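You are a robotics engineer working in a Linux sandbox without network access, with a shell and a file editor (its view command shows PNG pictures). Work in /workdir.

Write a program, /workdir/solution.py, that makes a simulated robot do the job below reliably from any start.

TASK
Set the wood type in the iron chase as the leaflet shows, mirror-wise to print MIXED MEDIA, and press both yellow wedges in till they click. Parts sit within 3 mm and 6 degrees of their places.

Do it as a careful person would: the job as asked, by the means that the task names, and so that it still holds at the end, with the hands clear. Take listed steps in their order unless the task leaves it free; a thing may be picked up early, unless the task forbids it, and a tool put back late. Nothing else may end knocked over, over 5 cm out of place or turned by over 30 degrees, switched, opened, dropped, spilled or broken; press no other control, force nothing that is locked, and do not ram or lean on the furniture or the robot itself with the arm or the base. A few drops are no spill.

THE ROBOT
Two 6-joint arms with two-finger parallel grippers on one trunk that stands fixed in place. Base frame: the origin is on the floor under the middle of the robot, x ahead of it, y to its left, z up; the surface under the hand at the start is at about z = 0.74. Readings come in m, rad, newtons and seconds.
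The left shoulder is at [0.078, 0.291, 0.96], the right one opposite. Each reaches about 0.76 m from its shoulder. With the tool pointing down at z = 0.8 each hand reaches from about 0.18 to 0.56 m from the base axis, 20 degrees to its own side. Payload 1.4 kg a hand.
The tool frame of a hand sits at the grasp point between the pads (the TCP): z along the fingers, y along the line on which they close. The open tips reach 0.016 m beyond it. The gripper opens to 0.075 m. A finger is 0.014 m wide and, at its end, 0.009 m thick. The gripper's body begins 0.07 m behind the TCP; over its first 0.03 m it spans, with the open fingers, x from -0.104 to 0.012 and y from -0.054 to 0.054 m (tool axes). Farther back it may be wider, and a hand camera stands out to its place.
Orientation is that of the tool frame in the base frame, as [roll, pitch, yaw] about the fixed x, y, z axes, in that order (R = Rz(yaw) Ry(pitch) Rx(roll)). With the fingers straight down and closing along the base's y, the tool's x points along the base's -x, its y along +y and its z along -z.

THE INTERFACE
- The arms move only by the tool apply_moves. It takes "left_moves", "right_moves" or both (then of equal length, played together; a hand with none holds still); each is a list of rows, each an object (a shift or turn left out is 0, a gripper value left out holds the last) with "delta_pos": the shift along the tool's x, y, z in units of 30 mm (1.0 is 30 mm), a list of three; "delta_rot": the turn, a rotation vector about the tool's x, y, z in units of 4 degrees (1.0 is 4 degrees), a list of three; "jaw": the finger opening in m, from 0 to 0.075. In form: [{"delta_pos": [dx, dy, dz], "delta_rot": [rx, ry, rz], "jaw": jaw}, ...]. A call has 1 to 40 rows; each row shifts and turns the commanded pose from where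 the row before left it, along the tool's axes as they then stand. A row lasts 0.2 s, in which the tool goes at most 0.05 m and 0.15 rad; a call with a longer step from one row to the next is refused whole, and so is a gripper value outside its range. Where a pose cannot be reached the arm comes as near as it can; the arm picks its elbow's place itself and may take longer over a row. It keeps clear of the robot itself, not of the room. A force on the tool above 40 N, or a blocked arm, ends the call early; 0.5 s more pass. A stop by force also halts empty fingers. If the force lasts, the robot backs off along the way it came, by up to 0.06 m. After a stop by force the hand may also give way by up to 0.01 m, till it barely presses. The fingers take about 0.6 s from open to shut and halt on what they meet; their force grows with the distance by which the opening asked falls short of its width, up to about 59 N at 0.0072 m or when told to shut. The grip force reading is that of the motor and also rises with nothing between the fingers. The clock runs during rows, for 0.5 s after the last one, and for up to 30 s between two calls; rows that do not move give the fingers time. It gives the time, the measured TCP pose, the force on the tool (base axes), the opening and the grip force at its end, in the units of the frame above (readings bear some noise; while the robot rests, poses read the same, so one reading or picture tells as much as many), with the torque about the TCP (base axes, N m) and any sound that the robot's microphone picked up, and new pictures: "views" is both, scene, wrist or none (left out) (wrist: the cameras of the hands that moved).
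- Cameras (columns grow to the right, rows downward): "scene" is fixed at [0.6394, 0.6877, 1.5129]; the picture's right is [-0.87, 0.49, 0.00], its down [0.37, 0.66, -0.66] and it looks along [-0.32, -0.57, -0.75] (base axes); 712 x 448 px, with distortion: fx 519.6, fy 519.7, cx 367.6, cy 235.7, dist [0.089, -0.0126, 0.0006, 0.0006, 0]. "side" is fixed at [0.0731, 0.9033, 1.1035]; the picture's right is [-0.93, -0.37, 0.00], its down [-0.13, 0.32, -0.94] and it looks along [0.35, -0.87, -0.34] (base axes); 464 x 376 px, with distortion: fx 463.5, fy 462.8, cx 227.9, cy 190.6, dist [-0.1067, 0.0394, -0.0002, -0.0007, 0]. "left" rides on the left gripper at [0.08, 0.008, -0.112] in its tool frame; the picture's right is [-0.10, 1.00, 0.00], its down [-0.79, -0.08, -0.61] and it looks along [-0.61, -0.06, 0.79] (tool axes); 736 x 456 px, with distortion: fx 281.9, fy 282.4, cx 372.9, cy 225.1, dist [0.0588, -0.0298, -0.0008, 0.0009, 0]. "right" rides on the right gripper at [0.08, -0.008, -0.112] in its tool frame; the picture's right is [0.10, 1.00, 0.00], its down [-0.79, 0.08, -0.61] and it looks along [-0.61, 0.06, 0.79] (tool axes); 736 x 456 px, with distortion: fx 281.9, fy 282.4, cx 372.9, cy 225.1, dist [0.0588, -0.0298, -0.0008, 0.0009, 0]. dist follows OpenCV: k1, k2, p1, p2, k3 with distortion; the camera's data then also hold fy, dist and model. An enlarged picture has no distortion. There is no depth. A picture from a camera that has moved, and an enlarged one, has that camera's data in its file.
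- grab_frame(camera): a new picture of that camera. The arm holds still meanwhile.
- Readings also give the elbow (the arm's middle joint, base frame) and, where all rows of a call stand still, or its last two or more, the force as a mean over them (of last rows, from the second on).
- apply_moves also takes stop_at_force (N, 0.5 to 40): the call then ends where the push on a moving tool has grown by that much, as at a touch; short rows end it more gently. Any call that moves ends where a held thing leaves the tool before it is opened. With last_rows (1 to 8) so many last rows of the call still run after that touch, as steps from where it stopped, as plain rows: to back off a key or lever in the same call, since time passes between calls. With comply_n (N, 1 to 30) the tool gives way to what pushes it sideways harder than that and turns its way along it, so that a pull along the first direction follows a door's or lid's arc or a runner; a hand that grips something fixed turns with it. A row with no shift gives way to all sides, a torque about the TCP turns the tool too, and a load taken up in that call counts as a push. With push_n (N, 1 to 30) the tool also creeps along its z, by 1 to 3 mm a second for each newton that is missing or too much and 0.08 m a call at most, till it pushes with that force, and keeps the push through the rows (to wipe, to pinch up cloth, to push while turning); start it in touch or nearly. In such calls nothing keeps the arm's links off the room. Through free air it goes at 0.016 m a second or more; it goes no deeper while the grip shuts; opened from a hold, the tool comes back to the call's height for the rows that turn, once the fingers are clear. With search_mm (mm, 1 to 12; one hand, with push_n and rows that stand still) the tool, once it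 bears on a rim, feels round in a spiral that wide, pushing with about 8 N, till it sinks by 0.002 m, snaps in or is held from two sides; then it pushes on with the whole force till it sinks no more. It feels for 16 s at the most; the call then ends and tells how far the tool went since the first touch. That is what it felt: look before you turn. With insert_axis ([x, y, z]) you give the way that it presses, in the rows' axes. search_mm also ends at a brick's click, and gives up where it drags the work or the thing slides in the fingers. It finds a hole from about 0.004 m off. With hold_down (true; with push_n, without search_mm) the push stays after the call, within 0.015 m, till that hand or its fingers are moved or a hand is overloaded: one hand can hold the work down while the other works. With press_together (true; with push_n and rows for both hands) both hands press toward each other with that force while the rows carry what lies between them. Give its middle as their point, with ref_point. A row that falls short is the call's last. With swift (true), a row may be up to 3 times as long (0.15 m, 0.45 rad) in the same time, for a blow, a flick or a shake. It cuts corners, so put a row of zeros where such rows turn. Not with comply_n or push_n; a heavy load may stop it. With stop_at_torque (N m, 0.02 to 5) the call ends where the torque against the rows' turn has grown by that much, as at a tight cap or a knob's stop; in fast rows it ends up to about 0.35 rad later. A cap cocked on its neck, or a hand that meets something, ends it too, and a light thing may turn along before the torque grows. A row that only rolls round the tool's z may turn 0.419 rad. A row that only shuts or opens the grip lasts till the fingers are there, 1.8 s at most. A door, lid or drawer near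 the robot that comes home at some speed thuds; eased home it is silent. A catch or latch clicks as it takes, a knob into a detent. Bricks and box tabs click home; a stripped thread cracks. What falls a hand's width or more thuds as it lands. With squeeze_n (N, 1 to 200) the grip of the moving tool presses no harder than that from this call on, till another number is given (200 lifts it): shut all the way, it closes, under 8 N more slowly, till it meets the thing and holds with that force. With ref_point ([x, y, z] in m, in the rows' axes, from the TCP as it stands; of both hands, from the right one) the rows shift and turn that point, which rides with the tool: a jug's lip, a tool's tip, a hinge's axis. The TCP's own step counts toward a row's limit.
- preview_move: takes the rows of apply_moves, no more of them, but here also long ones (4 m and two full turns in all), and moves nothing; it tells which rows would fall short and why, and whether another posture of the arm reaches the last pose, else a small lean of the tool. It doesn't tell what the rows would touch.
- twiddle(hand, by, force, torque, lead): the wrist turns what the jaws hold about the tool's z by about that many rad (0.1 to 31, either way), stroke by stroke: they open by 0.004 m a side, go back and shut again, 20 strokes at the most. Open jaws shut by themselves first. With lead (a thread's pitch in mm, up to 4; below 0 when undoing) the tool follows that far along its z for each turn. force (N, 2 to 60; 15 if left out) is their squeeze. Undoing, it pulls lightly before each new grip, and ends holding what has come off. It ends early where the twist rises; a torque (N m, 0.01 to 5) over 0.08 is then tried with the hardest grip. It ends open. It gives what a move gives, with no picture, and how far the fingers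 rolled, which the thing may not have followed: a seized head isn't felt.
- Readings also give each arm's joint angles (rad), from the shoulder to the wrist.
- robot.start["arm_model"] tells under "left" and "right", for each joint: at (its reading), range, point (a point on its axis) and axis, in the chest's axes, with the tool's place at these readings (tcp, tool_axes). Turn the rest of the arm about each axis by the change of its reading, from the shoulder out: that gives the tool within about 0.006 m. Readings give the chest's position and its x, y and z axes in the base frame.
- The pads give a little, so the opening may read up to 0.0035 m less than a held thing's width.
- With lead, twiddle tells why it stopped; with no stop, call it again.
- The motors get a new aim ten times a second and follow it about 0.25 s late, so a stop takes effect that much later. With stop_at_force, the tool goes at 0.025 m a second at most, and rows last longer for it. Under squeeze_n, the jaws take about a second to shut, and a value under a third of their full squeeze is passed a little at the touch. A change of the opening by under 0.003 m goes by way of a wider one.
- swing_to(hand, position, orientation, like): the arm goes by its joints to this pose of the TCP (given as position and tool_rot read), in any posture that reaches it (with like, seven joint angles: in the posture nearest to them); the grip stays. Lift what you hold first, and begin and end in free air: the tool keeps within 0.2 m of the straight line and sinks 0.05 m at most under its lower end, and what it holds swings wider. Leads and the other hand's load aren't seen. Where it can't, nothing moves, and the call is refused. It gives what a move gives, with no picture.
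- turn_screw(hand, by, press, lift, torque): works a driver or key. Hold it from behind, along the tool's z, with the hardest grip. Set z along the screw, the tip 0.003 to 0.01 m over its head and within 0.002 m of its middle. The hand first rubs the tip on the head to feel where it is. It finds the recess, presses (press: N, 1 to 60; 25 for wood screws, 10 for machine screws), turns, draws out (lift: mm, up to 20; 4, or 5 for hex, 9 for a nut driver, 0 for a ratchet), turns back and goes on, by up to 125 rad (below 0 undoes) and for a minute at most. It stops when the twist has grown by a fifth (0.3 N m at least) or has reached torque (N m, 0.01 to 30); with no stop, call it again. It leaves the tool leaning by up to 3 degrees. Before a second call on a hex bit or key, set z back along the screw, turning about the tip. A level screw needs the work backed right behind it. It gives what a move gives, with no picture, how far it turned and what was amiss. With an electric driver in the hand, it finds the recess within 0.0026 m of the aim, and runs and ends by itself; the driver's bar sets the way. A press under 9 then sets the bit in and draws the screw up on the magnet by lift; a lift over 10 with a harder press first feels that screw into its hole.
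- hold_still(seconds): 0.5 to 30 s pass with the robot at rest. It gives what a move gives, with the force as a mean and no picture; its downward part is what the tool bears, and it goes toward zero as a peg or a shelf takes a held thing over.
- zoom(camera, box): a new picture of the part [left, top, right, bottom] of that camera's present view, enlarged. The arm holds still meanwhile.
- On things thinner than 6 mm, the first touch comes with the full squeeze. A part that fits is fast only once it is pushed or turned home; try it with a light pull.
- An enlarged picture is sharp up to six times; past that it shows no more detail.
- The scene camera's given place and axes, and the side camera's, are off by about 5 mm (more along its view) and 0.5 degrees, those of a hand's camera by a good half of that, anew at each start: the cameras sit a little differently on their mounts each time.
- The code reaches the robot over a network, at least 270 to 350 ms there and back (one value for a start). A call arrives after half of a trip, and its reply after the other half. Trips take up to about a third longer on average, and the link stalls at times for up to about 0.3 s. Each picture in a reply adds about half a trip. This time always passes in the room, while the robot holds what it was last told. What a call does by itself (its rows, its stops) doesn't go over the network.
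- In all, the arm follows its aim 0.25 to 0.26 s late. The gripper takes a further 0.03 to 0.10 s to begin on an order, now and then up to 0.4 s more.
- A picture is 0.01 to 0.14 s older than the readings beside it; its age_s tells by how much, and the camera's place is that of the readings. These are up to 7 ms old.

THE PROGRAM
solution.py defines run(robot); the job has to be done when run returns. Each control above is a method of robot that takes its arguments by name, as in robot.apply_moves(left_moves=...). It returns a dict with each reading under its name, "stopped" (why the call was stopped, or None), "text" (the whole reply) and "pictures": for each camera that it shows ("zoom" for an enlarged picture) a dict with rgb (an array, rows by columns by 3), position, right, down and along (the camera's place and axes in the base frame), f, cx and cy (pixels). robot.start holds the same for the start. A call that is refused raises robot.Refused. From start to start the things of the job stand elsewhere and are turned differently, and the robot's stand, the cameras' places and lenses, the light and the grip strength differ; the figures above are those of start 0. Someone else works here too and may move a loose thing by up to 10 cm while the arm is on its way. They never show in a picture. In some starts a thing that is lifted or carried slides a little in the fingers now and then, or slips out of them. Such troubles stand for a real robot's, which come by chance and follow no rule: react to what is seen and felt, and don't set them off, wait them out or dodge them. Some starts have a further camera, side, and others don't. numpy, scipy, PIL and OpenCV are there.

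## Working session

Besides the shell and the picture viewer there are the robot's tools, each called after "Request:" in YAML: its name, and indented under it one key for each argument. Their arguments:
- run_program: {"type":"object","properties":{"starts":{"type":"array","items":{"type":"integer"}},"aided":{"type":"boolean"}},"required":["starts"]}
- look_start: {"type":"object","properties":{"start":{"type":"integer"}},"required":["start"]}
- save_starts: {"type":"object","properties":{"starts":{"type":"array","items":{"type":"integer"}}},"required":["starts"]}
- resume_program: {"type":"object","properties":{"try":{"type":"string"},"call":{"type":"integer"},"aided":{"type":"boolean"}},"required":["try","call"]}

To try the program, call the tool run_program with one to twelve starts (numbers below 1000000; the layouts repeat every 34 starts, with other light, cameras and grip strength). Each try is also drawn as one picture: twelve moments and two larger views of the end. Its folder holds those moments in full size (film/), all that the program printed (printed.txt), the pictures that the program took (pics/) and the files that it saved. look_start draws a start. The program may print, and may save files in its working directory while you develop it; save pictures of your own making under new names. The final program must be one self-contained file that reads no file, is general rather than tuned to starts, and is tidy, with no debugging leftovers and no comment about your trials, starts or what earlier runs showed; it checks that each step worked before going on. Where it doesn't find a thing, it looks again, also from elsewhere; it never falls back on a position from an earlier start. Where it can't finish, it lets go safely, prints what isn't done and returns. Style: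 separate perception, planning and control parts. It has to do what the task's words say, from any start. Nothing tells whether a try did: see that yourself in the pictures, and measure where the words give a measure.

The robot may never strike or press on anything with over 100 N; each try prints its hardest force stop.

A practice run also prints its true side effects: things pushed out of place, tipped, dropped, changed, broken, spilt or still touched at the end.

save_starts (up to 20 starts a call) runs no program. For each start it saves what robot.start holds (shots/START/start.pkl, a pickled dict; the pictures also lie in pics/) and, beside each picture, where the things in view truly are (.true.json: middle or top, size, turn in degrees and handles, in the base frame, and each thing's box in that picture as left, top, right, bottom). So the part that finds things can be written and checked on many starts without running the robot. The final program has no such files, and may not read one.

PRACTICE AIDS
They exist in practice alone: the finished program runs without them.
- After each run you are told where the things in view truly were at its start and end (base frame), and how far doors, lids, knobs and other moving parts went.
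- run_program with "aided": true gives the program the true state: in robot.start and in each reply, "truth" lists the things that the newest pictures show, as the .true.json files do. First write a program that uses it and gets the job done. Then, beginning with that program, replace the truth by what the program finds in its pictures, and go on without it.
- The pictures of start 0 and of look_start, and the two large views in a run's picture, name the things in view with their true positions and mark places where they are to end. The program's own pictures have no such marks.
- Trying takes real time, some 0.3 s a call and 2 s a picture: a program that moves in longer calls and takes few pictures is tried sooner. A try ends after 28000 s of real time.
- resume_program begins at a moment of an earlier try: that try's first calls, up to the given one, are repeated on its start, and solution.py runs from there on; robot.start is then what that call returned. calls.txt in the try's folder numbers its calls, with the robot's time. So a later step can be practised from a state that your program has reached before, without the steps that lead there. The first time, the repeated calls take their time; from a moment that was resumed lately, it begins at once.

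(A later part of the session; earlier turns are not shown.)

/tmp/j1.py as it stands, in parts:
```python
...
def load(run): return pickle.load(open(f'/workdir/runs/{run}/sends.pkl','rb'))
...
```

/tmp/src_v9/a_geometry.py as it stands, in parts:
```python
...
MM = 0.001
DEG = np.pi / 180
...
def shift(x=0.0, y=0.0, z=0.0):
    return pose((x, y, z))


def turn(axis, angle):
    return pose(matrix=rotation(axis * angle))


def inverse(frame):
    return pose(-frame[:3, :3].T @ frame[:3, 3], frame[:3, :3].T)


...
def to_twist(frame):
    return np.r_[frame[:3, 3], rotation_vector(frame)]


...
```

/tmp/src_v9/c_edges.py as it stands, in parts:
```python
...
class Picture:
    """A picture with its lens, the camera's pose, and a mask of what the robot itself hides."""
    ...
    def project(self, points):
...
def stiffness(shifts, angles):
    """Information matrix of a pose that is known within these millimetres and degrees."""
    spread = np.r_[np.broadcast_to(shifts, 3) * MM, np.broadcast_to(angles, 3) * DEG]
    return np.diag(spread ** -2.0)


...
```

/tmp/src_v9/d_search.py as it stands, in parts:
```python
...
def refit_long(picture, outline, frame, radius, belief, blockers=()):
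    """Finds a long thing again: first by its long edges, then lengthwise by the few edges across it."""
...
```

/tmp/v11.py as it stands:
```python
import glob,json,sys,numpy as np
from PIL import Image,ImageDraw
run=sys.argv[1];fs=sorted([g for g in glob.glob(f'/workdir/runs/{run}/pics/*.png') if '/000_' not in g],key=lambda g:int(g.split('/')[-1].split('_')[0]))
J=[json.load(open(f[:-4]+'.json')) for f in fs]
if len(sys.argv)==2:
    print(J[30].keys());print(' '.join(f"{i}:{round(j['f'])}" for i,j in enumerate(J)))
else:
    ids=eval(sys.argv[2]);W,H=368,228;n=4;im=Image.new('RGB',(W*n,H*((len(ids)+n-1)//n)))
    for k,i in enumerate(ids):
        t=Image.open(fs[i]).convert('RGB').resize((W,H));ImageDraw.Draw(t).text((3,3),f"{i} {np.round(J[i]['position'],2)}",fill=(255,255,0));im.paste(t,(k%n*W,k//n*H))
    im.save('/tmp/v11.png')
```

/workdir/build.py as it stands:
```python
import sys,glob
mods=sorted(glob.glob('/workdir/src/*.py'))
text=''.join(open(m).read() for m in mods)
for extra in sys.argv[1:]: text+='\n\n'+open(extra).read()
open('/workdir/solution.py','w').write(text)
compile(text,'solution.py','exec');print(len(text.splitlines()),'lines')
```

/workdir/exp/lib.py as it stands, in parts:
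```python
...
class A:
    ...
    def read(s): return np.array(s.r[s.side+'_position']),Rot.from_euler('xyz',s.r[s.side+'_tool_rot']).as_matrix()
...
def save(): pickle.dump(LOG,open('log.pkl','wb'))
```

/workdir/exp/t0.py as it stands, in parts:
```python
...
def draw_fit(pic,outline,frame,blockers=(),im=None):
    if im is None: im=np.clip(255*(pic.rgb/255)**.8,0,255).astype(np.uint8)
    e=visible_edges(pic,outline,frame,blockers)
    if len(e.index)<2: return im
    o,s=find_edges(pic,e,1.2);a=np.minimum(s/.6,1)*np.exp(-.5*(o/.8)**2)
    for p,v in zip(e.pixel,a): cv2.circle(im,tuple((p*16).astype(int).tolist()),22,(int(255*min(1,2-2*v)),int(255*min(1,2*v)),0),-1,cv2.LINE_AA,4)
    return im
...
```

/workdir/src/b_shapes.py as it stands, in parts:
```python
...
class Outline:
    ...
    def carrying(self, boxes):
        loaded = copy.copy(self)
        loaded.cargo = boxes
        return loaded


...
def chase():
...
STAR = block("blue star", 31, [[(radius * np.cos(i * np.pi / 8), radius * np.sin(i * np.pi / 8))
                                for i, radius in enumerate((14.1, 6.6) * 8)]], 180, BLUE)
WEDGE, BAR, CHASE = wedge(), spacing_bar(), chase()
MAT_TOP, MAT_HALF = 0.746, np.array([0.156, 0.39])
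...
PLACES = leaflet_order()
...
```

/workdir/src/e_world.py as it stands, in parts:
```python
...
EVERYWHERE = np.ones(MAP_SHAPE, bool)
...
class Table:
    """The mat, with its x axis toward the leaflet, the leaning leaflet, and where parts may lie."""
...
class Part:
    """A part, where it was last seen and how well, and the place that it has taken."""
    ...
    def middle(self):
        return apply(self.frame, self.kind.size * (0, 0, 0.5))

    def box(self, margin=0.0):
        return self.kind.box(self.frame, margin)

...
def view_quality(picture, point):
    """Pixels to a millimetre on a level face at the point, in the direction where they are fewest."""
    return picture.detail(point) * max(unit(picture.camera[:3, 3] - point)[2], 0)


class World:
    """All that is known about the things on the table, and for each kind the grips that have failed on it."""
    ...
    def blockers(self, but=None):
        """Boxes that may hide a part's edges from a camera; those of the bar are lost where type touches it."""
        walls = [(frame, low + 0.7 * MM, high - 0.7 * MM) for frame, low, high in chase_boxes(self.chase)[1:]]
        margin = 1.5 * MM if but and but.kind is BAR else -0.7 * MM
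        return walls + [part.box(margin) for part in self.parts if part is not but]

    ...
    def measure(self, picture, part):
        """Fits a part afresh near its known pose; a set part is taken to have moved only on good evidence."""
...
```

Request:
run_program:
  starts: [29,30,31]

```text
start 29: the program ran to its end; ended at 886 s after 455 calls; force stops 0; side effects: none; picture: runs/042_start29/film.png
truly, at the start (base frame, m): iron chase middle [0.432, 0.125, 0.754], turned -17.0 degrees; letter m block middle [0.464, 0.423, 0.758], turned 96.0 degrees; letter i block middle [0.35, -0.159, 0.758], turned -80.0 degrees; letter x block middle [0.387, 0.406, 0.758], turned 156.0 degrees; letter e block middle [0.59, 0.247, 0.758], turned 165.0 degrees; letter d block middle [0.608, 0.336, 0.758], turned -90.0 degrees; red diamond block middle [0.382, -0.091, 0.758], turned -100.0 degrees; blue star block middle [0.438, -0.271, 0.758], turned -85.0 degrees; letter m block middle [0.59, 0.414, 0.758], turned -21.0 degrees; letter e block middle [0.571, -0.176, 0.758], turned -112.0 degrees; letter d block middle [0.403, -0.03, 0.758], turned 25.0 degrees; letter i block middle [0.531, -0.267, 0.758], turned 66.0 degrees; letter a block middle [0.467, 0.498, 0.756], turned -161.0 degrees; spacing bar middle [0.601, 0.032, 0.752], turned -102.0 degrees; yellow wedge middle [0.463, 0.33, 0.756], turned 89.0 degrees; yellow wedge middle [0.493, -0.046, 0.756], turned 168.0 degrees
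truly, at the end (base frame, m): iron chase middle [0.433, 0.125, 0.754], turned -17.0 degrees; letter m block middle [0.514, 0.132, 0.763], turned -17.0 degrees; letter i block middle [0.488, 0.139, 0.763], turned -17.0 degrees; letter x block middle [0.466, 0.146, 0.763], turned 163.0 degrees; letter e block middle [0.439, 0.154, 0.763], turned -17.0 degrees; letter d block middle [0.412, 0.1, 0.763], turned -17.0 degrees; red diamond block middle [0.384, 0.17, 0.763], turned -17.0 degrees; blue star block middle [0.499, 0.074, 0.763], turned -17.0 degrees; letter m block middle [0.467, 0.084, 0.763], turned -17.0 degrees; letter e block middle [0.438, 0.093, 0.763], turned -17.0 degrees; letter d block middle [0.414, 0.162, 0.763], turned -17.0 degrees; letter i block middle [0.391, 0.107, 0.763], turned 163.0 degrees; letter a block middle [0.367, 0.115, 0.763], turned -16.0 degrees; spacing bar middle [0.433, 0.125, 0.757], turned 163.0 degrees; yellow wedge middle [0.359, 0.178, 0.762], turned -17.0 degrees; yellow wedge middle [0.342, 0.122, 0.762], turned 163.0 degrees
Setback: the letter I has slipped from the fingers.
Not done: blue star (near row).

start 30: the program ran to its end; ended at 817 s after 399 calls; force stops 0; side effects: none; picture: runs/042_start30/film.png
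truly, at the start (base frame, m): iron chase middle [0.332, 0.05, 0.754], turned -90.0 degrees; letter m block middle [0.298, 0.411, 0.758], turned 166.0 degrees; letter i block middle [0.521, -0.145, 0.758], turned -178.0 degrees; letter x block middle [0.233, 0.415, 0.758], turned -66.0 degrees; letter e block middle [0.212, -0.023, 0.752], turned 13.0 degrees; letter d block middle [0.488, 0.367, 0.758], turned -16.0 degrees; red diamond block middle [0.416, -0.195, 0.758], turned -87.0 degrees; blue star block middle [0.222, 0.045, 0.756], turned -103.0 degrees; letter m block middle [0.4, 0.217, 0.758], turned 92.0 degrees; letter e block middle [0.339, -0.146, 0.758], turned 82.0 degrees; letter d block middle [0.346, 0.32, 0.758], turned 93.0 degrees; letter i block middle [0.196, -0.083, 0.752], turned 9.0 degrees; letter a block middle [0.434, 0.391, 0.758], turned -5.0 degrees; spacing bar middle [0.505, 0.056, 0.752], turned -114.0 degrees; yellow wedge middle [0.512, 0.302, 0.756], turned -49.0 degrees; yellow wedge middle [0.479, -0.216, 0.756], turned 95.0 degrees
truly, at the end (base frame, m): iron chase middle [0.333, 0.05, 0.754], turned -90.0 degrees; letter m block middle [0.303, 0.005, 0.763], turned -90.0 degrees; letter i block middle [0.362, 0.0, 0.763], turned -90.0 degrees; letter x block middle [0.362, 0.024, 0.763], turned -90.0 degrees; letter e block middle [0.303, 0.035, 0.763], turned -90.0 degrees; letter d block middle [0.303, 0.062, 0.763], turned -90.0 degrees; red diamond block middle [0.362, 0.109, 0.763], turned 90.0 degrees; blue star block middle [0.303, -0.029, 0.763], turned -90.0 degrees; letter m block middle [0.362, -0.026, 0.763], turned -90.0 degrees; letter e block middle [0.362, 0.051, 0.763], turned -90.0 degrees;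 letter d block middle [0.362, 0.078, 0.763], turned -90.0 degrees; letter i block middle [0.303, 0.084, 0.763], turned 90.0 degrees; letter a block middle [0.303, 0.109, 0.763], turned -90.0 degrees; spacing bar middle [0.333, 0.05, 0.757], turned -90.0 degrees; yellow wedge middle [0.303, 0.135, 0.762], turned -89.0 degrees; yellow wedge middle [0.362, 0.135, 0.762], turned -90.0 degrees
The type is set and both wedges have clicked.

start 31: the program ran to its end; ended at 779 s after 372 calls; force stops 0; side effects: none; picture: runs/042_start31/film.png
truly, at the start (base frame, m): iron chase middle [0.332, -0.05, 0.754], turned -90.0 degrees; letter m block middle [0.223, -0.048, 0.756], turned -111.0 degrees; letter i block middle [0.508, -0.418, 0.758], turned -146.0 degrees; letter x block middle [0.219, 0.038, 0.755], turned 151.0 degrees; letter e block middle [0.289, -0.405, 0.758], turned -153.0 degrees; letter d block middle [0.403, 0.277, 0.758], turned -151.0 degrees; red diamond block middle [0.245, -0.336, 0.758], turned 34.0 degrees; blue star block middle [0.256, -0.249, 0.758], turned 15.0 degrees; letter m block middle [0.284, 0.28, 0.758], turned -1.0 degrees; letter e block middle [0.438, -0.449, 0.756], turned -151.0 degrees; letter d block middle [0.296, 0.125, 0.758], turned -32.0 degrees; letter i block middle [0.482, -0.327, 0.758], turned 73.0 degrees; letter a block middle [0.31, 0.338, 0.758], turned 112.0 degrees; spacing bar middle [0.439, 0.027, 0.752], turned -82.0 degrees; yellow wedge middle [0.233, 0.217, 0.756], turned -31.0 degrees; yellow wedge middle [0.428, -0.335, 0.756], turned -136.0 degrees
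truly, at the end (base frame, m): iron chase middle [0.333, -0.051, 0.754], turned -90.0 degrees; letter m block middle [0.303, -0.095, 0.763], turned -90.0 degrees; letter i block middle [0.362, -0.1, 0.763], turned -90.0 degrees; letter x block middle [0.362, -0.076, 0.763], turned -90.0 degrees; letter e block middle [0.303, -0.065, 0.763], turned -90.0 degrees; letter d block middle [0.303, -0.038, 0.763], turned -90.0 degrees; red diamond block middle [0.362, 0.009, 0.763], turned 90.0 degrees; blue star block middle [0.303, -0.129, 0.763], turned 90.0 degrees; letter m block middle [0.362, -0.126, 0.763], turned -90.0 degrees; letter e block middle [0.362, -0.049, 0.763], turned -90.0 degrees; letter d block middle [0.362, -0.022, 0.763], turned -90.0 degrees; letter i block middle [0.303, -0.016, 0.763], turned 90.0 degrees; letter a block middle [0.303, 0.009, 0.763], turned -90.0 degrees; spacing bar middle [0.333, -0.051, 0.757], turned -90.0 degrees; yellow wedge middle [0.303, 0.035, 0.762], turned -90.0 degrees; yellow wedge middle [0.362, 0.035, 0.762], turned -90.0 degrees
Setback: the letter M is not where it was.
The type is set and both wedges have clicked.
```

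```bash
cd /workdir; cat exp/check.py | head -30; python3 exp/check.py <<'EOF'
truly, at the end (base frame, m): iron chase middle [0.433, 0.125, 0.754], turned -17.0 degrees; letter m block middle [0.514, 0.132, 0.763], turned -17.0 degrees; letter i block middle [0.488, 0.139, 0.763], turned -17.0 degrees; letter x block middle [0.466, 0.146, 0.763], turned 163.0 degrees; letter e block middle [0.439, 0.154, 0.763], turned -17.0 degrees; letter d block middle [0.412, 0.1, 0.763], turned -17.0 degrees; red diamond block middle [0.384, 0.17, 0.763], turned -17.0 degrees; blue star block middle [0.499, 0.074, 0.763], turned -17.0 degrees; letter m block middle [0.467, 0.084, 0.763], turned -17.0 degrees; letter e block middle [0.438, 0.093, 0.763], turned -17.0 degrees; letter d block middle [0.414, 0.162, 0.763], turned -17.0 degrees; letter i block middle [0.391, 0.107, 0.763], turned 163.0 degrees; letter a block middle [0.367, 0.115, 0.763], turned -16.0 degrees; spacing bar middle [0.433, 0.125, 0.757], turned 163.0 degrees; yellow wedge middle [0.359, 0.178, 0.762], turned -17.0 degrees; yellow wedge middle [0.342, 0.122, 0.762], turned 163.0 degrees
EOF
python3 /tmp/v11.py 042_start29 | tail -1 | awk '{print NF}'
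```

```text
# measures a pasted "truly, at the end" line, or the last truth of an aided run, against the leaflet
import re,sys,numpy as np
ROWS={30.1:[('letter m',36),('letter i',17),('letter x',30),('letter e',25),('letter d',28),('red diamond',34),('yellow wedge',18.85)],
      -27.9:[('blue star',31),('letter m',36),('letter e',25),('letter d',28),('letter i',17),('letter a',33),('yellow wedge',18.85)]}
def check(T):
    (_,c,a),=[t for t in T if 'chase' in t[0]];R=np.array([[np.cos(np.radians(a)),np.sin(np.radians(a))],[-np.sin(np.radians(a)),np.cos(np.radians(a))]])
    P=[('spacing bar',1.4,1.1,3)]
    for y,row in ROWS.items():
        e=94.4
        for n,w in row: P.append((n,e-w/2,y,8 if 'wedge' in n else 9));e-=w
    worst=(0,'');wa=0
    for n,x,y,z in P:
        d,b=min((np.linalg.norm(np.r_[R@(p-c)[:2]*1e3-(x,y),(p-c)[2]*1e3-z]),b) for m,p,b in T if n in m)
        per=360 if n in('letter m','letter e','letter d','letter a') else 180
        worst=max(worst,(round(d,1),n));wa=max(wa,abs((b-a+per/2)%per-per/2))
    return worst,wa
if __name__=='__main__':
    for l in sys.stdin:
        T=[(n.strip(),np.array(eval(p)),float(a)) for n,p,a in re.findall(r'([a-z ]+) middle (\[[^\]]*\]), turned (-?[\d.]+)',l)]
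        if T: print(l[:8],check(T))
truly, a ((np.float64(2.4), 'letter d'), 1.0)
162
```

```bash
cd /workdir; python3 /tmp/v11.py 042_start29 "range(138,162)"
```

```text
(no output)
```

View /tmp/v11.png

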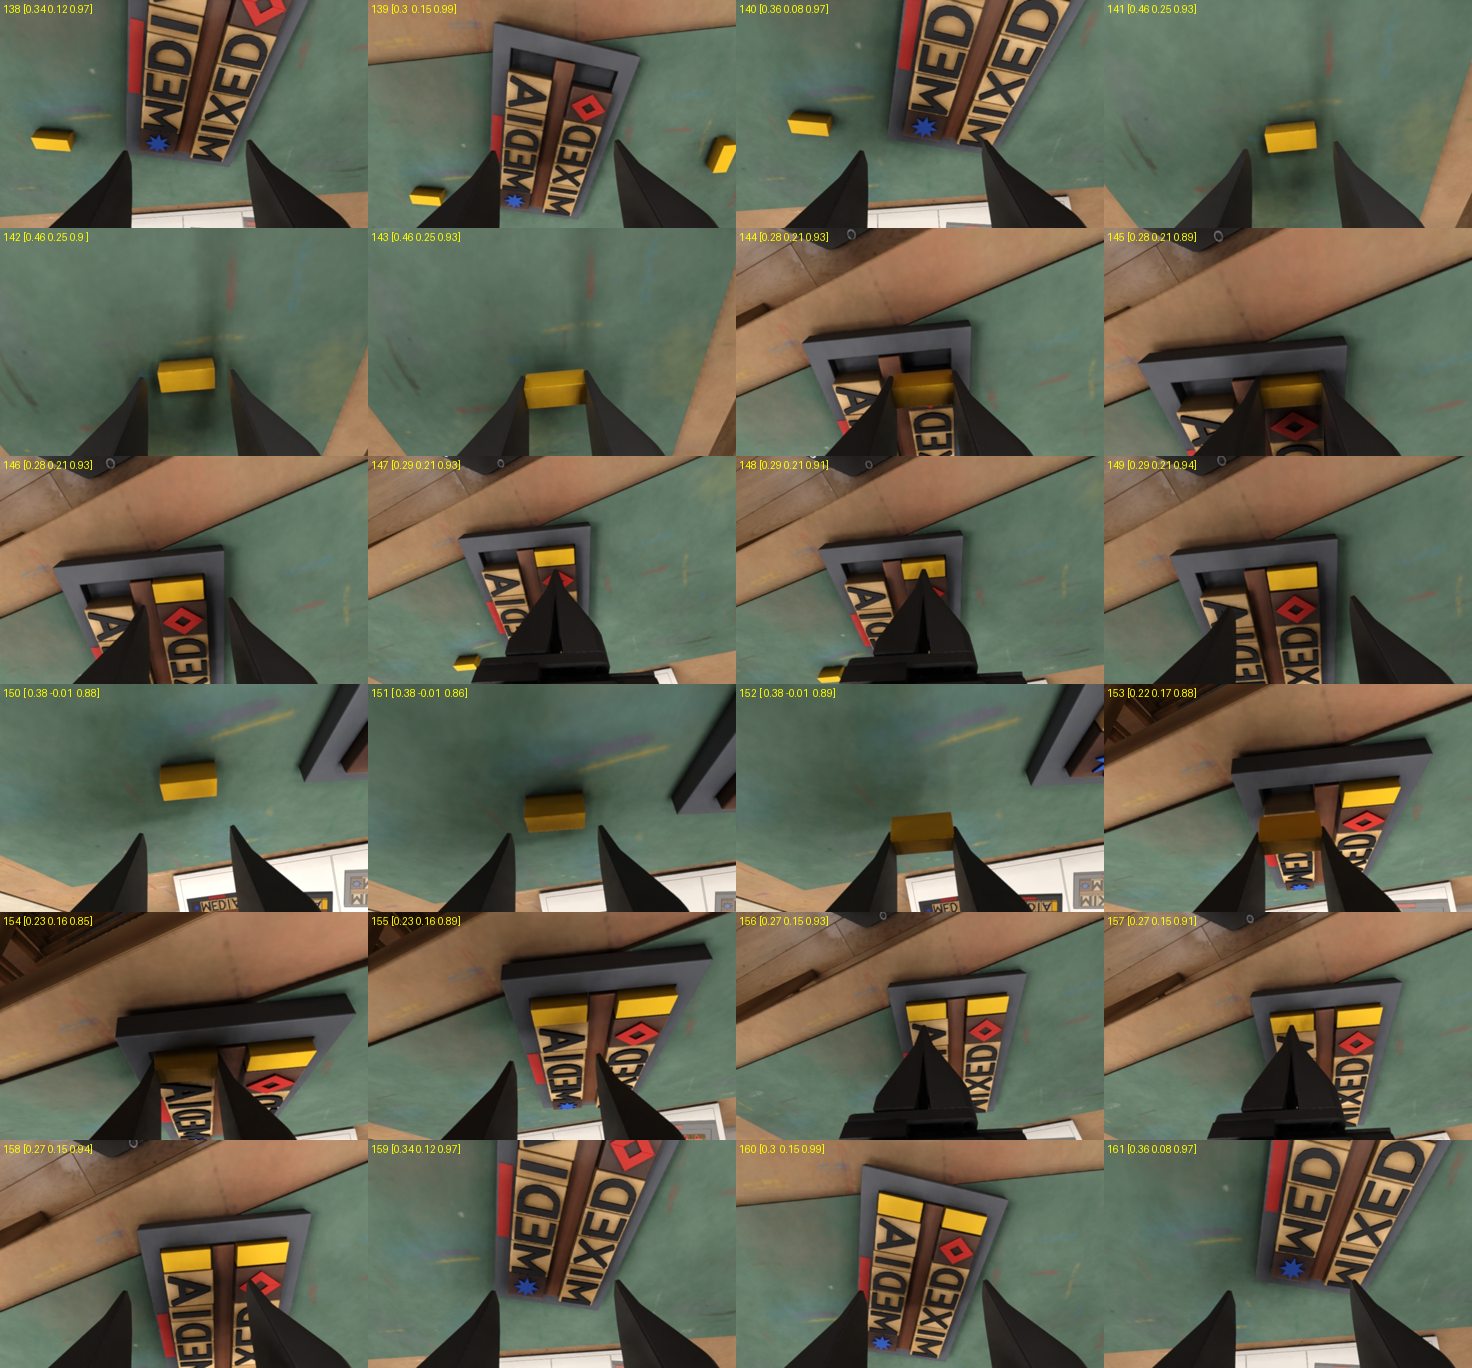

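```bash
cd /workdir; export OMP_NUM_THREADS=1 OPENBLAS_NUM_THREADS=1; sed -n 1,92p src/c_edges.py; sed -n 108,141p src/b_shapes.py; sed -n 1,141p src/d_search.py
```

```text
# ======================================================================================
# Perception: fitting the edges of a known shape to a picture
# ======================================================================================

class Picture:
    """A picture with its lens, the camera's pose, and a mask of what the robot itself hides."""

    def __init__(self, data):
        self.rgb = cv2.GaussianBlur(np.asarray(data["rgb"], np.float32), (0, 0), 0.7)
        self.focal = np.array([data["f"], data.get("fy", data["f"])], float)
        self.centre = np.array([data["cx"], data["cy"]], float)
        self.dist = np.array(data.get("dist", np.zeros(5)), float)
        axes = np.array([data["right"], data["down"], data["along"]], float).T
        self.camera = pose(data["position"], Rotation.from_matrix(axes).as_matrix())
        self.hidden = np.zeros(self.rgb.shape[:2], np.uint8)
        self.slopes = {}

    def project(self, points):
        local = (points - self.camera[:3, 3]) @ self.camera[:3, :3]
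        flat = local[..., :2] / np.maximum(local[..., 2:], 1e-3)
        if self.dist.any():
            k1, k2, p1, p2, k3 = self.dist
            x, y = flat[..., 0], flat[..., 1]
            r2 = np.minimum(x * x + y * y, 2.6)
            radial = 1 + r2 * (k1 + r2 * (k2 + r2 * k3))
            flat = np.stack([x * radial + 2 * p1 * x * y + p2 * (r2 + 2 * x * x),
                             y * radial + 2 * p2 * x * y + p1 * (r2 + 2 * y * y)], -1)
        return flat * self.focal + self.centre

    def point_at(self, pixel, height):
        """Where the ray through a pixel meets a level plane."""
        lens = np.array([[self.focal[0], 0, self.centre[0]], [0, self.focal[1], self.centre[1]], [0, 0, 1]])
        flat = cv2.undistortPoints(np.array([[pixel]], float), lens, self.dist)[0, 0]
        ray = self.camera[:3, :3] @ np.r_[flat, 1]
        return self.camera[:3, 3] + ray * (height - self.camera[2, 3]) / min(ray[2], -1e-3)

    def detail(self, point):
        """Pixels to a millimetre at a point."""
        return self.focal[0] * MM / max((point - self.camera[:3, 3]) @ self.camera[:3, 2], 0.02)

    def hide(self, hulls, margin=2):
        for corners in hulls:
            ahead = corners[apply(inverse(self.camera), corners)[:, 2] > 0.02]
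            if len(ahead):
                pixels = np.clip(self.project(ahead), -4000, 4000).round().astype(np.int32)
                cv2.fillConvexPoly(self.hidden, cv2.convexHull(pixels), 1)
        self.hidden = cv2.dilate(self.hidden, np.ones((2 * margin + 1,) * 2, np.uint8))

    def shows(self, pixels, border=3):
        height, width = self.hidden.shape
        u, v = pixels[..., 0], pixels[..., 1]
        inside = (u >= border) & (u < width - 1 - border) & (v >= border) & (v < height - 1 - border)
        rows = np.clip(v + 0.5, 0, height - 1).astype(int)
        columns = np.clip(u + 0.5, 0, width - 1).astype(int)
        return inside & (self.hidden[rows, columns] == 0)

    def sample(self, pixels):
        pixels = pixels.astype(np.float32)
        return cv2.remap(self.rgb, pixels[..., 0], pixels[..., 1], cv2.INTER_LINEAR,
                         borderMode=cv2.BORDER_REPLICATE)

    def colour_falls(self, shrink):
        """How the colours fall to the right and downward in the shrunk picture, for their brightness."""
        if shrink not in self.slopes:
            small = cv2.GaussianBlur(self.rgb, (0, 0), 1.1 * shrink)[::shrink, ::shrink]
            falls = np.dstack([cv2.Sobel(small, -1, 1, 0, ksize=1), cv2.Sobel(small, -1, 0, 1, ksize=1)])
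            weight = (1.0 - self.hidden[::shrink, ::shrink]) / (small.mean(-1) + 25)
            self.slopes[shrink] = (-falls * weight[..., None]).astype(np.float32)
        return self.slopes[shrink]


@dataclass
class Edges:
    """The edge points of a shape that a camera can see, and their share of all that face it."""
    index: np.ndarray
    point: np.ndarray
    pixel: np.ndarray
    across: np.ndarray
    colour: np.ndarray
    trust: np.ndarray
    share: float


def behind_boxes(points, eye, boxes):
    """Which points are hidden from the eye by one of the (pose, low corner, high corner) boxes."""
    hidden = np.zeros(len(points), bool)
    for frame, low, high in boxes:
        into = inverse(frame)
        start, ray = apply(into, points), (eye - points) @ into[:3, :3].T + 1e-12
        near, far = (low - start) / ray, (high - start) / ray
        return shift(z=np.abs(way[2, :3]) @ self.size / 2) @ way @ shift(z=-self.size[2] / 2)

    def rests(self):
        """Its poses when it stands upright, lies on an end, on a side, or on its head."""
        ways = np.eye(4), turn(Y, np.pi / 2), turn(X, np.pi / 2), turn(Y, np.pi)
        return [self.resting(way) for way in ways]

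    def leans(self):
        """Its poses when it is propped up against something."""
        return [self.resting(turn(X, angle * DEG) @ turn(Z, side))
                for angle in (25, 45, 65) for side in np.arange(0, self.period - 0.01, 30 * DEG)]


def flips_of(kind):
    return [turn(Z, angle) for angle in np.arange(0, 6, kind.period)]


def nearest_alike(kind, frame, other):
    """Of the poses in which a part looks as it does in the frame, the one most like the other pose."""
    return max((frame @ flip for flip in flips_of(kind)), key=lambda way: way[:3, 0] @ other[:3, 0])


def block(name, width, figure, period=360, ink=DARK):
    outline, letter = Outline(), ink is DARK
    outline.add_prism(rectangle(width, 40), 0, BODY_HEIGHT, colour=WOOD if letter else ANY, radius=1.2,
                      trust=0.5, crease_trust=0.15)
    for polygon in figure:
        outline.add_figure(polygon, BODY_HEIGHT + RELIEF, RELIEF if letter else 0.2, ink, step=1.5)
    if letter:
        cells = [np.int32(np.array(polygon) / STENCIL_CELL + STENCIL_SIZE / 2) for polygon in figure]
        outline.stencil = cv2.fillPoly(np.zeros((STENCIL_SIZE,) * 2, np.uint8), cells, 1)
    return Kind(name, np.array([width, 40, BODY_HEIGHT]) * MM, outline.finish(), period * DEG)




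# ======================================================================================
# Perception: searching a picture
# ======================================================================================

CELL = 2.5 * MM
MAP_CORNER, MAP_SHAPE = np.array([0.10, -0.72]), (304, 576)
MAP_POINTS = MAP_CORNER + CELL * np.moveaxis(np.indices(MAP_SHAPE), 0, -1)
CLOSE_FIT, WIDE_FIT = (3, 2, 2, 1.5, 1.2, 1.2), (7, 5, 4, 3, 3, 2, 2, 1.5, 1.2, 1.2)


def overhead(picture, height):
    """The colours of a level plane on the map's grid, and the cells that the picture shows."""
    points = np.dstack([MAP_POINTS, np.full(MAP_SHAPE, height)])
    pixels = picture.project(points)
    steep = unit(picture.camera[:3, 3] - points)[..., 2] > 0.35
    return picture.sample(pixels), picture.shows(pixels) & steep


def peaks(response, spacing, least):
    """Cells where the response is highest within the spacing, the strongest first."""
    size = int(spacing / CELL) * 2 + 1
    cells = np.argwhere((response >= cv2.dilate(response, np.ones((size, size)))) & (response > least))
    return sorted(map(tuple, cells), key=lambda cell: -response[cell])


def lumps(picture, region, known):
    """Points of the region where the colours are as busy as on a small part, the busiest first;
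    what the known boxes cover does not count."""
    colours, seen = overhead(picture, MAT_TOP + 20 * MM)
    if not (seen & region).any():
        return []
    red, green, blue = np.moveaxis(colours, -1, 0)
    busy = np.max([np.abs(channel - cv2.GaussianBlur(channel, (0, 0), 4 * MM / CELL))
                   for channel in (red, 1.5 * blue - 0.75 * red, 1.5 * (green - blue))], 0)
    cells = np.c_[MAP_POINTS[seen], np.full(seen.sum(), MAT_TOP + 20 * MM)]
    eye = picture.camera[:3, 3]
    busy[seen] *= ~behind_boxes(cells + 0.05 * unit(cells - eye), eye, known)
    total, weight = (cv2.GaussianBlur((image * seen).astype(np.float32), (0, 0), 12 * MM / CELL) for image in (busy, 1))
    response = total / (weight + 0.05) / (np.median(colours[seen]) + 20) * (seen & region)
    return [np.r_[MAP_POINTS[cell], MAT_TOP + 20 * MM] for cell in peaks(response.astype(np.float32), 16 * MM, 0.11)]


def strips(picture, region, length, width, height):
    """Poses of the three most marked reddish strips of this size in the region."""
    colours, seen = overhead(picture, MAT_TOP + height)
    redness = ((colours[..., 0] - colours[..., 1]) / (colours.sum(-1) + 30) * seen).astype(np.float32)
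    side, across = max(MAP_SHAPE), round((width + 8 * MM) / CELL)
    best, best_angle = np.zeros(MAP_SHAPE, np.float32), np.zeros(MAP_SHAPE)
    for angle in range(0, 180, 5):
        spin = cv2.getRotationMatrix2D((MAP_SHAPE[1] / 2, MAP_SHAPE[0] / 2), angle, 1)
        spin[1, 2] += (side - MAP_SHAPE[0]) / 2
        turned = cv2.blur(cv2.warpAffine(redness, spin, (side, side)), (3, int(width / CELL) - 1))
        ridge = turned - np.maximum(np.roll(turned, across, 0), np.roll(turned, -across, 0))
        ridge = cv2.blur(np.sqrt(np.maximum(ridge - 0.02, 0)), (int(length / CELL), 1))
        ridge = cv2.warpAffine(ridge, spin, MAP_SHAPE[::-1], flags=cv2.WARP_INVERSE_MAP | cv2.INTER_LINEAR)
        best_angle[ridge > best] = 90 - angle
        best = np.maximum(best, ridge)
    return [shift(*MAP_POINTS[cell], MAT_TOP) @ turn(Z, best_angle[cell] * DEG)
            for cell in peaks((best * region).astype(np.float32), 0.04, 0.15)[:3]]


def slide(picture, outline, frame, radius, blockers=(), heights=(0.0,), points=60):
    """The shift of an outline, level within the radius, that suits the picture best, and how well."""
    edges = visible_edges(picture, outline, frame, blockers)
    if edges.share < 0.2:
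        return 0.0, frame
    shrink = max(1, round(1.2 * picture.detail(frame[:3, 3])))
    falls, some = picture.colour_falls(shrink), slice(None, None, max(1, len(edges.trust) // points))
    steps = np.linspace(-radius, radius, 2 * int(radius / (1.4 * MM)) + 1)
    shifts = np.stack(np.meshgrid(steps, steps, heights), -1).reshape(-1, 3)
    placed, pixel = apply(frame, edges.point[some]), edges.pixel[some, None]
    slopes = (picture.project(placed[:, None] + MM * np.eye(3)) - pixel) / MM
    columns, rows = np.moveaxis(((pixel + shifts @ slopes) / shrink + 0.5).astype(int), -1, 0)
    cells = np.clip(rows, 0, falls.shape[0] - 1) * falls.shape[1] + np.clip(columns, 0, falls.shape[1] - 1)
    plain = ~edges.colour[some].any(1)
    colour = np.where(plain[:, None], 0.2, edges.colour[some])
    weights = (edges.across[some, :, None] * colour[:, None]).reshape(-1, 6, 1).astype(np.float32)
    strength = (falls.reshape(-1, 6).take(cells, 0) @ weights)[..., 0]
    strength[plain] = np.abs(strength[plain])
    total = edges.trust[some] @ (strength / (np.abs(strength) + 0.12)) / edges.trust[some].sum()
    return float(total.max()), pose(shifts[total.argmax()]) @ frame


def is_yellow(colours):
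    """Which colours are a wedge's yellow; it pales in bright light."""
    _, green, blue = colours.T
    return green - blue > np.minimum(0.34, 0.42 - 0.00085 * green) * (green + blue + 20)


def is_yellow_at(picture, point):
    around = point + np.c_[np.reshape(np.indices((7, 7)).T - 3, (-1, 2)) * 3 * MM, np.full(49, -5 * MM)]
    return is_yellow(picture.sample(picture.project(around)[None])[0]).mean() > 0.15


def is_green(red, green, blue):
    return (green > 1.1 * red + 3) & (green > blue)


def top_colours(picture, kind, frame, extent=0.3):
    """Colours at the visible points of the inner part of that face of a part which points up."""
    points = np.array(list(itertools.product(np.linspace(-extent, extent, 5), repeat=3)))
    up = np.abs(frame[2, :3]).argmax()
    points[:, up] = 0.5 * np.sign(frame[2, up])
    pixels = picture.project(apply(frame, (points + (0, 0, 0.5)) * kind.size))
    return picture.sample(pixels[None])[0][picture.shows(pixels)]


def has_its_colours(picture, kind, frame):
    """Since other things could lend the edges, a wedge must be yellow on top, a fallen block plain
    and not yellow, and an upright letter must show none of the mat's green."""
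    if kind is WEDGE or frame[2, 2] < 0.3:
        colours = top_colours(picture, kind, frame)
        return (len(colours) >= 20 and (is_yellow(colours).mean() > 0.5) == (kind is WEDGE)
                and (kind is WEDGE or colours[:, 0].std() < 0.2 * colours[:, 0].mean()))
    colours = top_colours(picture, kind, frame, 0.38)
    return kind.outline.stencil is None or (is_green(*colours.T) & (colours[:, 1] > 55)).sum() <= 0.12 * len(colours)


def fit_kind(picture, kind, frame, belief, blockers=(), reaches=WIDE_FIT):
    fit = fit_outline(picture, kind.outline, frame, frame, belief, blockers, reaches)
    fit.score *= has_its_colours(picture, kind, fit.frame)
    return fit


def best_fit(picture, guesses, radius, belief, blockers=(), keep=3):
    """The best of several (kind, pose) guesses: all are slid into place, the most promising are fitted."""
    slid = sorted(((*slide(picture, kind.outline, frame, radius, blockers), kind) for kind, frame in guesses),
                  key=lambda entry: -entry[0])
    fits = [(kind, fit_kind(picture, kind, frame, belief, blockers)) for _, frame, kind in slid[:keep]]
    return max(fits, key=lambda entry: entry[1].score, default=(None, Fit(np.eye(4))))


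def refit(picture, kind, frame, radius, belief, blockers=(), swing=0.0):
    """Finds a thing again near where it was, turned by up to the swing."""
    turns = np.arange(-(swing // (5 * DEG)), swing // (5 * DEG) + 1) * 5 * DEG
    guesses = [(kind, pose(frame[:3, 3], rotation(Z * angle) @ frame[:3, :3])) for angle in turns]
    return best_fit(picture, guesses, radius, belief, blockers, keep=2)[1]
```

```bash
cd /workdir; export OMP_NUM_THREADS=1 OPENBLAS_NUM_THREADS=1; cat > /tmp/v15.py <<'EOF'
exec(open('/workdir/exp/t0.py').read())
run='042_start29';fs=sorted([g for g in glob.glob(f'/workdir/runs/{run}/pics/*.png') if '/000_' not in g],key=lambda g:int(g.split('/')[-1].split('_')[0]))
T=Table.__new__(Table);T.region=EVERYWHERE;T.mat=shift(.48,.1,MAT_TOP);ims=[]
for i in (138,139,140,159,160,161):
    J=json.load(open(fs[i][:-4]+'.json'));J['rgb']=np.array(Image.open(fs[i]).convert('RGB'));p=Picture(J)
    W=World(T,shift(.433,.125,MAT_TOP)@turn(Z,-17*DEG));W.parts=[Part(pl.kind,W.chase@pl.frame,1,pl) for pl in PLACES if i>150 or pl.kind is not WEDGE]
    best=max((refit_long(p,CHASE.outline.carrying([q.kind.box(q.place.frame,.5*MM) for q in W.parts]),shift(dx,dy,dz)@W.chase,20*MM,stiffness(15,4)) for dx in(-.015,0,.015) for dy in (-.015,0,.015) for dz in(0,)),key=lambda f:f.score)
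    W.chase=best.frame
    for q in W.parts:q.frame=W.chase@q.place.frame
    s=[q for q in W.parts if q.kind is STAR][0];f=W.measure(p,s)
    print(i,'chase %.2f'%best.score,'star %.2f %.2f'%(f.score,f.share),to_twist(inverse(s.frame)@f.frame)*U,'q %.2f'%view_quality(p,s.middle()),[round(W.measure(p,q).score,2) for q in W.parts])
    u=p.project(s.middle()).astype(int);im=draw_fit(p,STAR.outline,f.frame,W.blockers(s));im0=np.clip(255*(p.rgb/255)**.8,0,255).astype(np.uint8)
    ims.append(np.vstack([cv2.resize(cv2.getRectSubPix(x,(130,130),tuple(map(float,u))),None,fx=2,fy=2,interpolation=cv2.INTER_CUBIC) for x in (im0,im)]))
Image.fromarray(np.hstack(ims)).save('/tmp/v15.png')
EOF
python3 /tmp/v15.py
```

```text
138 chase 0.88 star 0.77 0.89 [-0.4 -1.7  1.3  0.1 -1.1 -0. ] q 1.40 [np.float64(0.86), np.float64(0.89), np.float64(0.89), np.float64(0.84), np.float64(0.89), 0.87, 0.0, 0.77, np.float64(0.75), np.float64(0.85), np.float64(0.88), np.float64(0.9), np.float64(0.99)]
139 chase 0.66 star 0.72 0.89 [ 0.2 -1.5  0.9 -0.1 -1.6  0.3] q 1.09 [np.float64(0.86), np.float64(0.86), np.float64(0.89), np.float64(0.82), np.float64(0.86), 0.84, 0.8, 0.72, np.float64(0.85), np.float64(0.87), np.float64(0.78), np.float64(0.89), np.float64(0.86)]
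140 chase 0.84 star 0.79 0.89 [-0.4 -1.4  1.4  0.8 -1.1  0.2] q 1.60 [np.float64(0.79), np.float64(0.88), np.float64(0.9), np.float64(0.88), np.float64(0.88), 0.0, 0.0, 0.79, np.float64(0.85), np.float64(0.92), np.float64(0.94), np.float64(0.0), np.float64(0.0)]
159 chase 0.87 star 0.76 0.89 [-0.5 -1.7  1.4  0.2 -1.2  0.1] q 1.40 [np.float64(0.87), np.float64(0.9), np.float64(0.89), np.float64(0.83), np.float64(0.9), 0.87, 0.0, 0.76, np.float64(0.76), np.float64(0.85), np.float64(0.88), np.float64(0.91), np.float64(0.98), 0.0, 0.0]
160 chase 0.64 star 0.71 0.89 [ 0.1 -1.7  0.9 -0.1 -1.6  0.1] q 1.09 [np.float64(0.86), np.float64(0.87), np.float64(0.88), np.float64(0.82), np.float64(0.85), 0.87, 0.67, 0.71, np.float64(0.84), np.float64(0.86), np.float64(0.74), np.float64(0.91), np.float64(0.93), 0.79, 0.85]
161 chase 0.84 star 0.79 0.89 [-0.3 -1.3  1.2  1.3 -1.   0.2] q 1.59 [np.float64(0.79), np.float64(0.88), np.float64(0.9), np.float64(0.89), np.float64(0.88), 0.0, 0.0, 0.79, np.float64(0.86), np.float64(0.91), np.float64(0.94), np.float64(1.0), np.float64(0.0), 0.0, 0.0]
```

```bash
cd /workdir; python3 build.py exp/dev.py
```

```text
2504 lines
```

Request:
run_program:
  starts: [29,63]
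  aided: true

```text
start 29: the program ran to its end; ended at 889 s after 441 calls; force stops 0; side effects: none; picture: runs/043_start29/film.png
truly, at the start (base frame, m): iron chase middle [0.432, 0.125, 0.754], turned -17.0 degrees; letter m block middle [0.464, 0.423, 0.758], turned 96.0 degrees; letter i block middle [0.35, -0.159, 0.758], turned -80.0 degrees; letter x block middle [0.387, 0.406, 0.758], turned 156.0 degrees; letter e block middle [0.59, 0.247, 0.758], turned 165.0 degrees; letter d block middle [0.608, 0.336, 0.758], turned -90.0 degrees; red diamond block middle [0.382, -0.091, 0.758], turned -100.0 degrees; blue star block middle [0.438, -0.271, 0.758], turned -85.0 degrees; letter m block middle [0.59, 0.414, 0.758], turned -21.0 degrees; letter e block middle [0.571, -0.176, 0.758], turned -112.0 degrees; letter d block middle [0.403, -0.03, 0.758], turned 25.0 degrees; letter i block middle [0.531, -0.267, 0.758], turned 66.0 degrees; letter a block middle [0.467, 0.498, 0.756], turned -161.0 degrees; spacing bar middle [0.601, 0.032, 0.752], turned -102.0 degrees; yellow wedge middle [0.463, 0.33, 0.756], turned 89.0 degrees; yellow wedge middle [0.493, -0.046, 0.756], turned 168.0 degrees
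truly, at the end (base frame, m): iron chase middle [0.433, 0.125, 0.754], turned -17.0 degrees; letter m block middle [0.514, 0.132, 0.763], turned -17.0 degrees; letter i block middle [0.488, 0.139, 0.763], turned -17.0 degrees; letter x block middle [0.466, 0.146, 0.763], turned 163.0 degrees; letter e block middle [0.439, 0.154, 0.763], turned -17.0 degrees; letter d block middle [0.413, 0.1, 0.763], turned -17.0 degrees; red diamond block middle [0.384, 0.17, 0.763], turned -17.0 degrees; blue star block middle [0.499, 0.075, 0.763], turned -17.0 degrees; letter m block middle [0.467, 0.084, 0.763], turned -17.0 degrees; letter e block middle [0.438, 0.093, 0.763], turned -17.0 degrees; letter d block middle [0.414, 0.162, 0.763], turned -17.0 degrees; letter i block middle [0.391, 0.107, 0.763], turned -17.0 degrees; letter a block middle [0.367, 0.114, 0.763], turned -17.0 degrees; spacing bar middle [0.433, 0.125, 0.757], turned -17.0 degrees; yellow wedge middle [0.359, 0.178, 0.761], turned 164.0 degrees; yellow wedge middle [0.342, 0.122, 0.762], turned 163.0 degrees
The type is set and both wedges have clicked.

start 63: the program ran to its end; ended at 951 s after 452 calls; force stops 0; side effects: none; picture: runs/043_start63/film.png
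truly, at the start (base frame, m): iron chase middle [0.432, 0.125, 0.754], turned -17.0 degrees; letter m block middle [0.464, 0.423, 0.758], turned 96.0 degrees; letter i block middle [0.35, -0.159, 0.758], turned -80.0 degrees; letter x block middle [0.387, 0.406, 0.758], turned 156.0 degrees; letter e block middle [0.59, 0.247, 0.758], turned 165.0 degrees; letter d block middle [0.608, 0.336, 0.758], turned -90.0 degrees; red diamond block middle [0.382, -0.091, 0.758], turned -100.0 degrees; blue star block middle [0.438, -0.271, 0.758], turned -85.0 degrees; letter m block middle [0.59, 0.414, 0.758], turned -21.0 degrees; letter e block middle [0.571, -0.176, 0.758], turned -112.0 degrees; letter d block middle [0.403, -0.03, 0.758], turned 25.0 degrees; letter i block middle [0.531, -0.267, 0.758], turned 66.0 degrees; letter a block middle [0.467, 0.498, 0.756], turned -161.0 degrees; spacing bar middle [0.601, 0.032, 0.752], turned -102.0 degrees; yellow wedge middle [0.463, 0.33, 0.756], turned 89.0 degrees; yellow wedge middle [0.493, -0.046, 0.756], turned 168.0 degrees
truly, at the end (base frame, m): iron chase middle [0.433, 0.125, 0.754], turned -17.0 degrees; letter m block middle [0.514, 0.132, 0.763], turned -17.0 degrees; letter i block middle [0.488, 0.139, 0.763], turned -17.0 degrees; letter x block middle [0.466, 0.146, 0.763], turned 163.0 degrees; letter e block middle [0.439, 0.154, 0.763], turned -17.0 degrees; letter d block middle [0.412, 0.1, 0.763], turned -17.0 degrees; red diamond block middle [0.384, 0.17, 0.763], turned -17.0 degrees; blue star block middle [0.499, 0.074, 0.763], turned -17.0 degrees; letter m block middle [0.467, 0.084, 0.763], turned -17.0 degrees; letter e block middle [0.438, 0.093, 0.763], turned -17.0 degrees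; letter d block middle [0.414, 0.162, 0.763], turned -17.0 degrees; letter i block middle [0.391, 0.107, 0.763], turned 163.0 degrees; letter a block middle [0.367, 0.114, 0.763], turned -17.0 degrees; spacing bar middle [0.433, 0.125, 0.757], turned 163.0 degrees; yellow wedge middle [0.359, 0.178, 0.762], turned -18.0 degrees; yellow wedge middle [0.342, 0.122, 0.762], turned 164.0 degrees
The type is set and both wedges have clicked.
```

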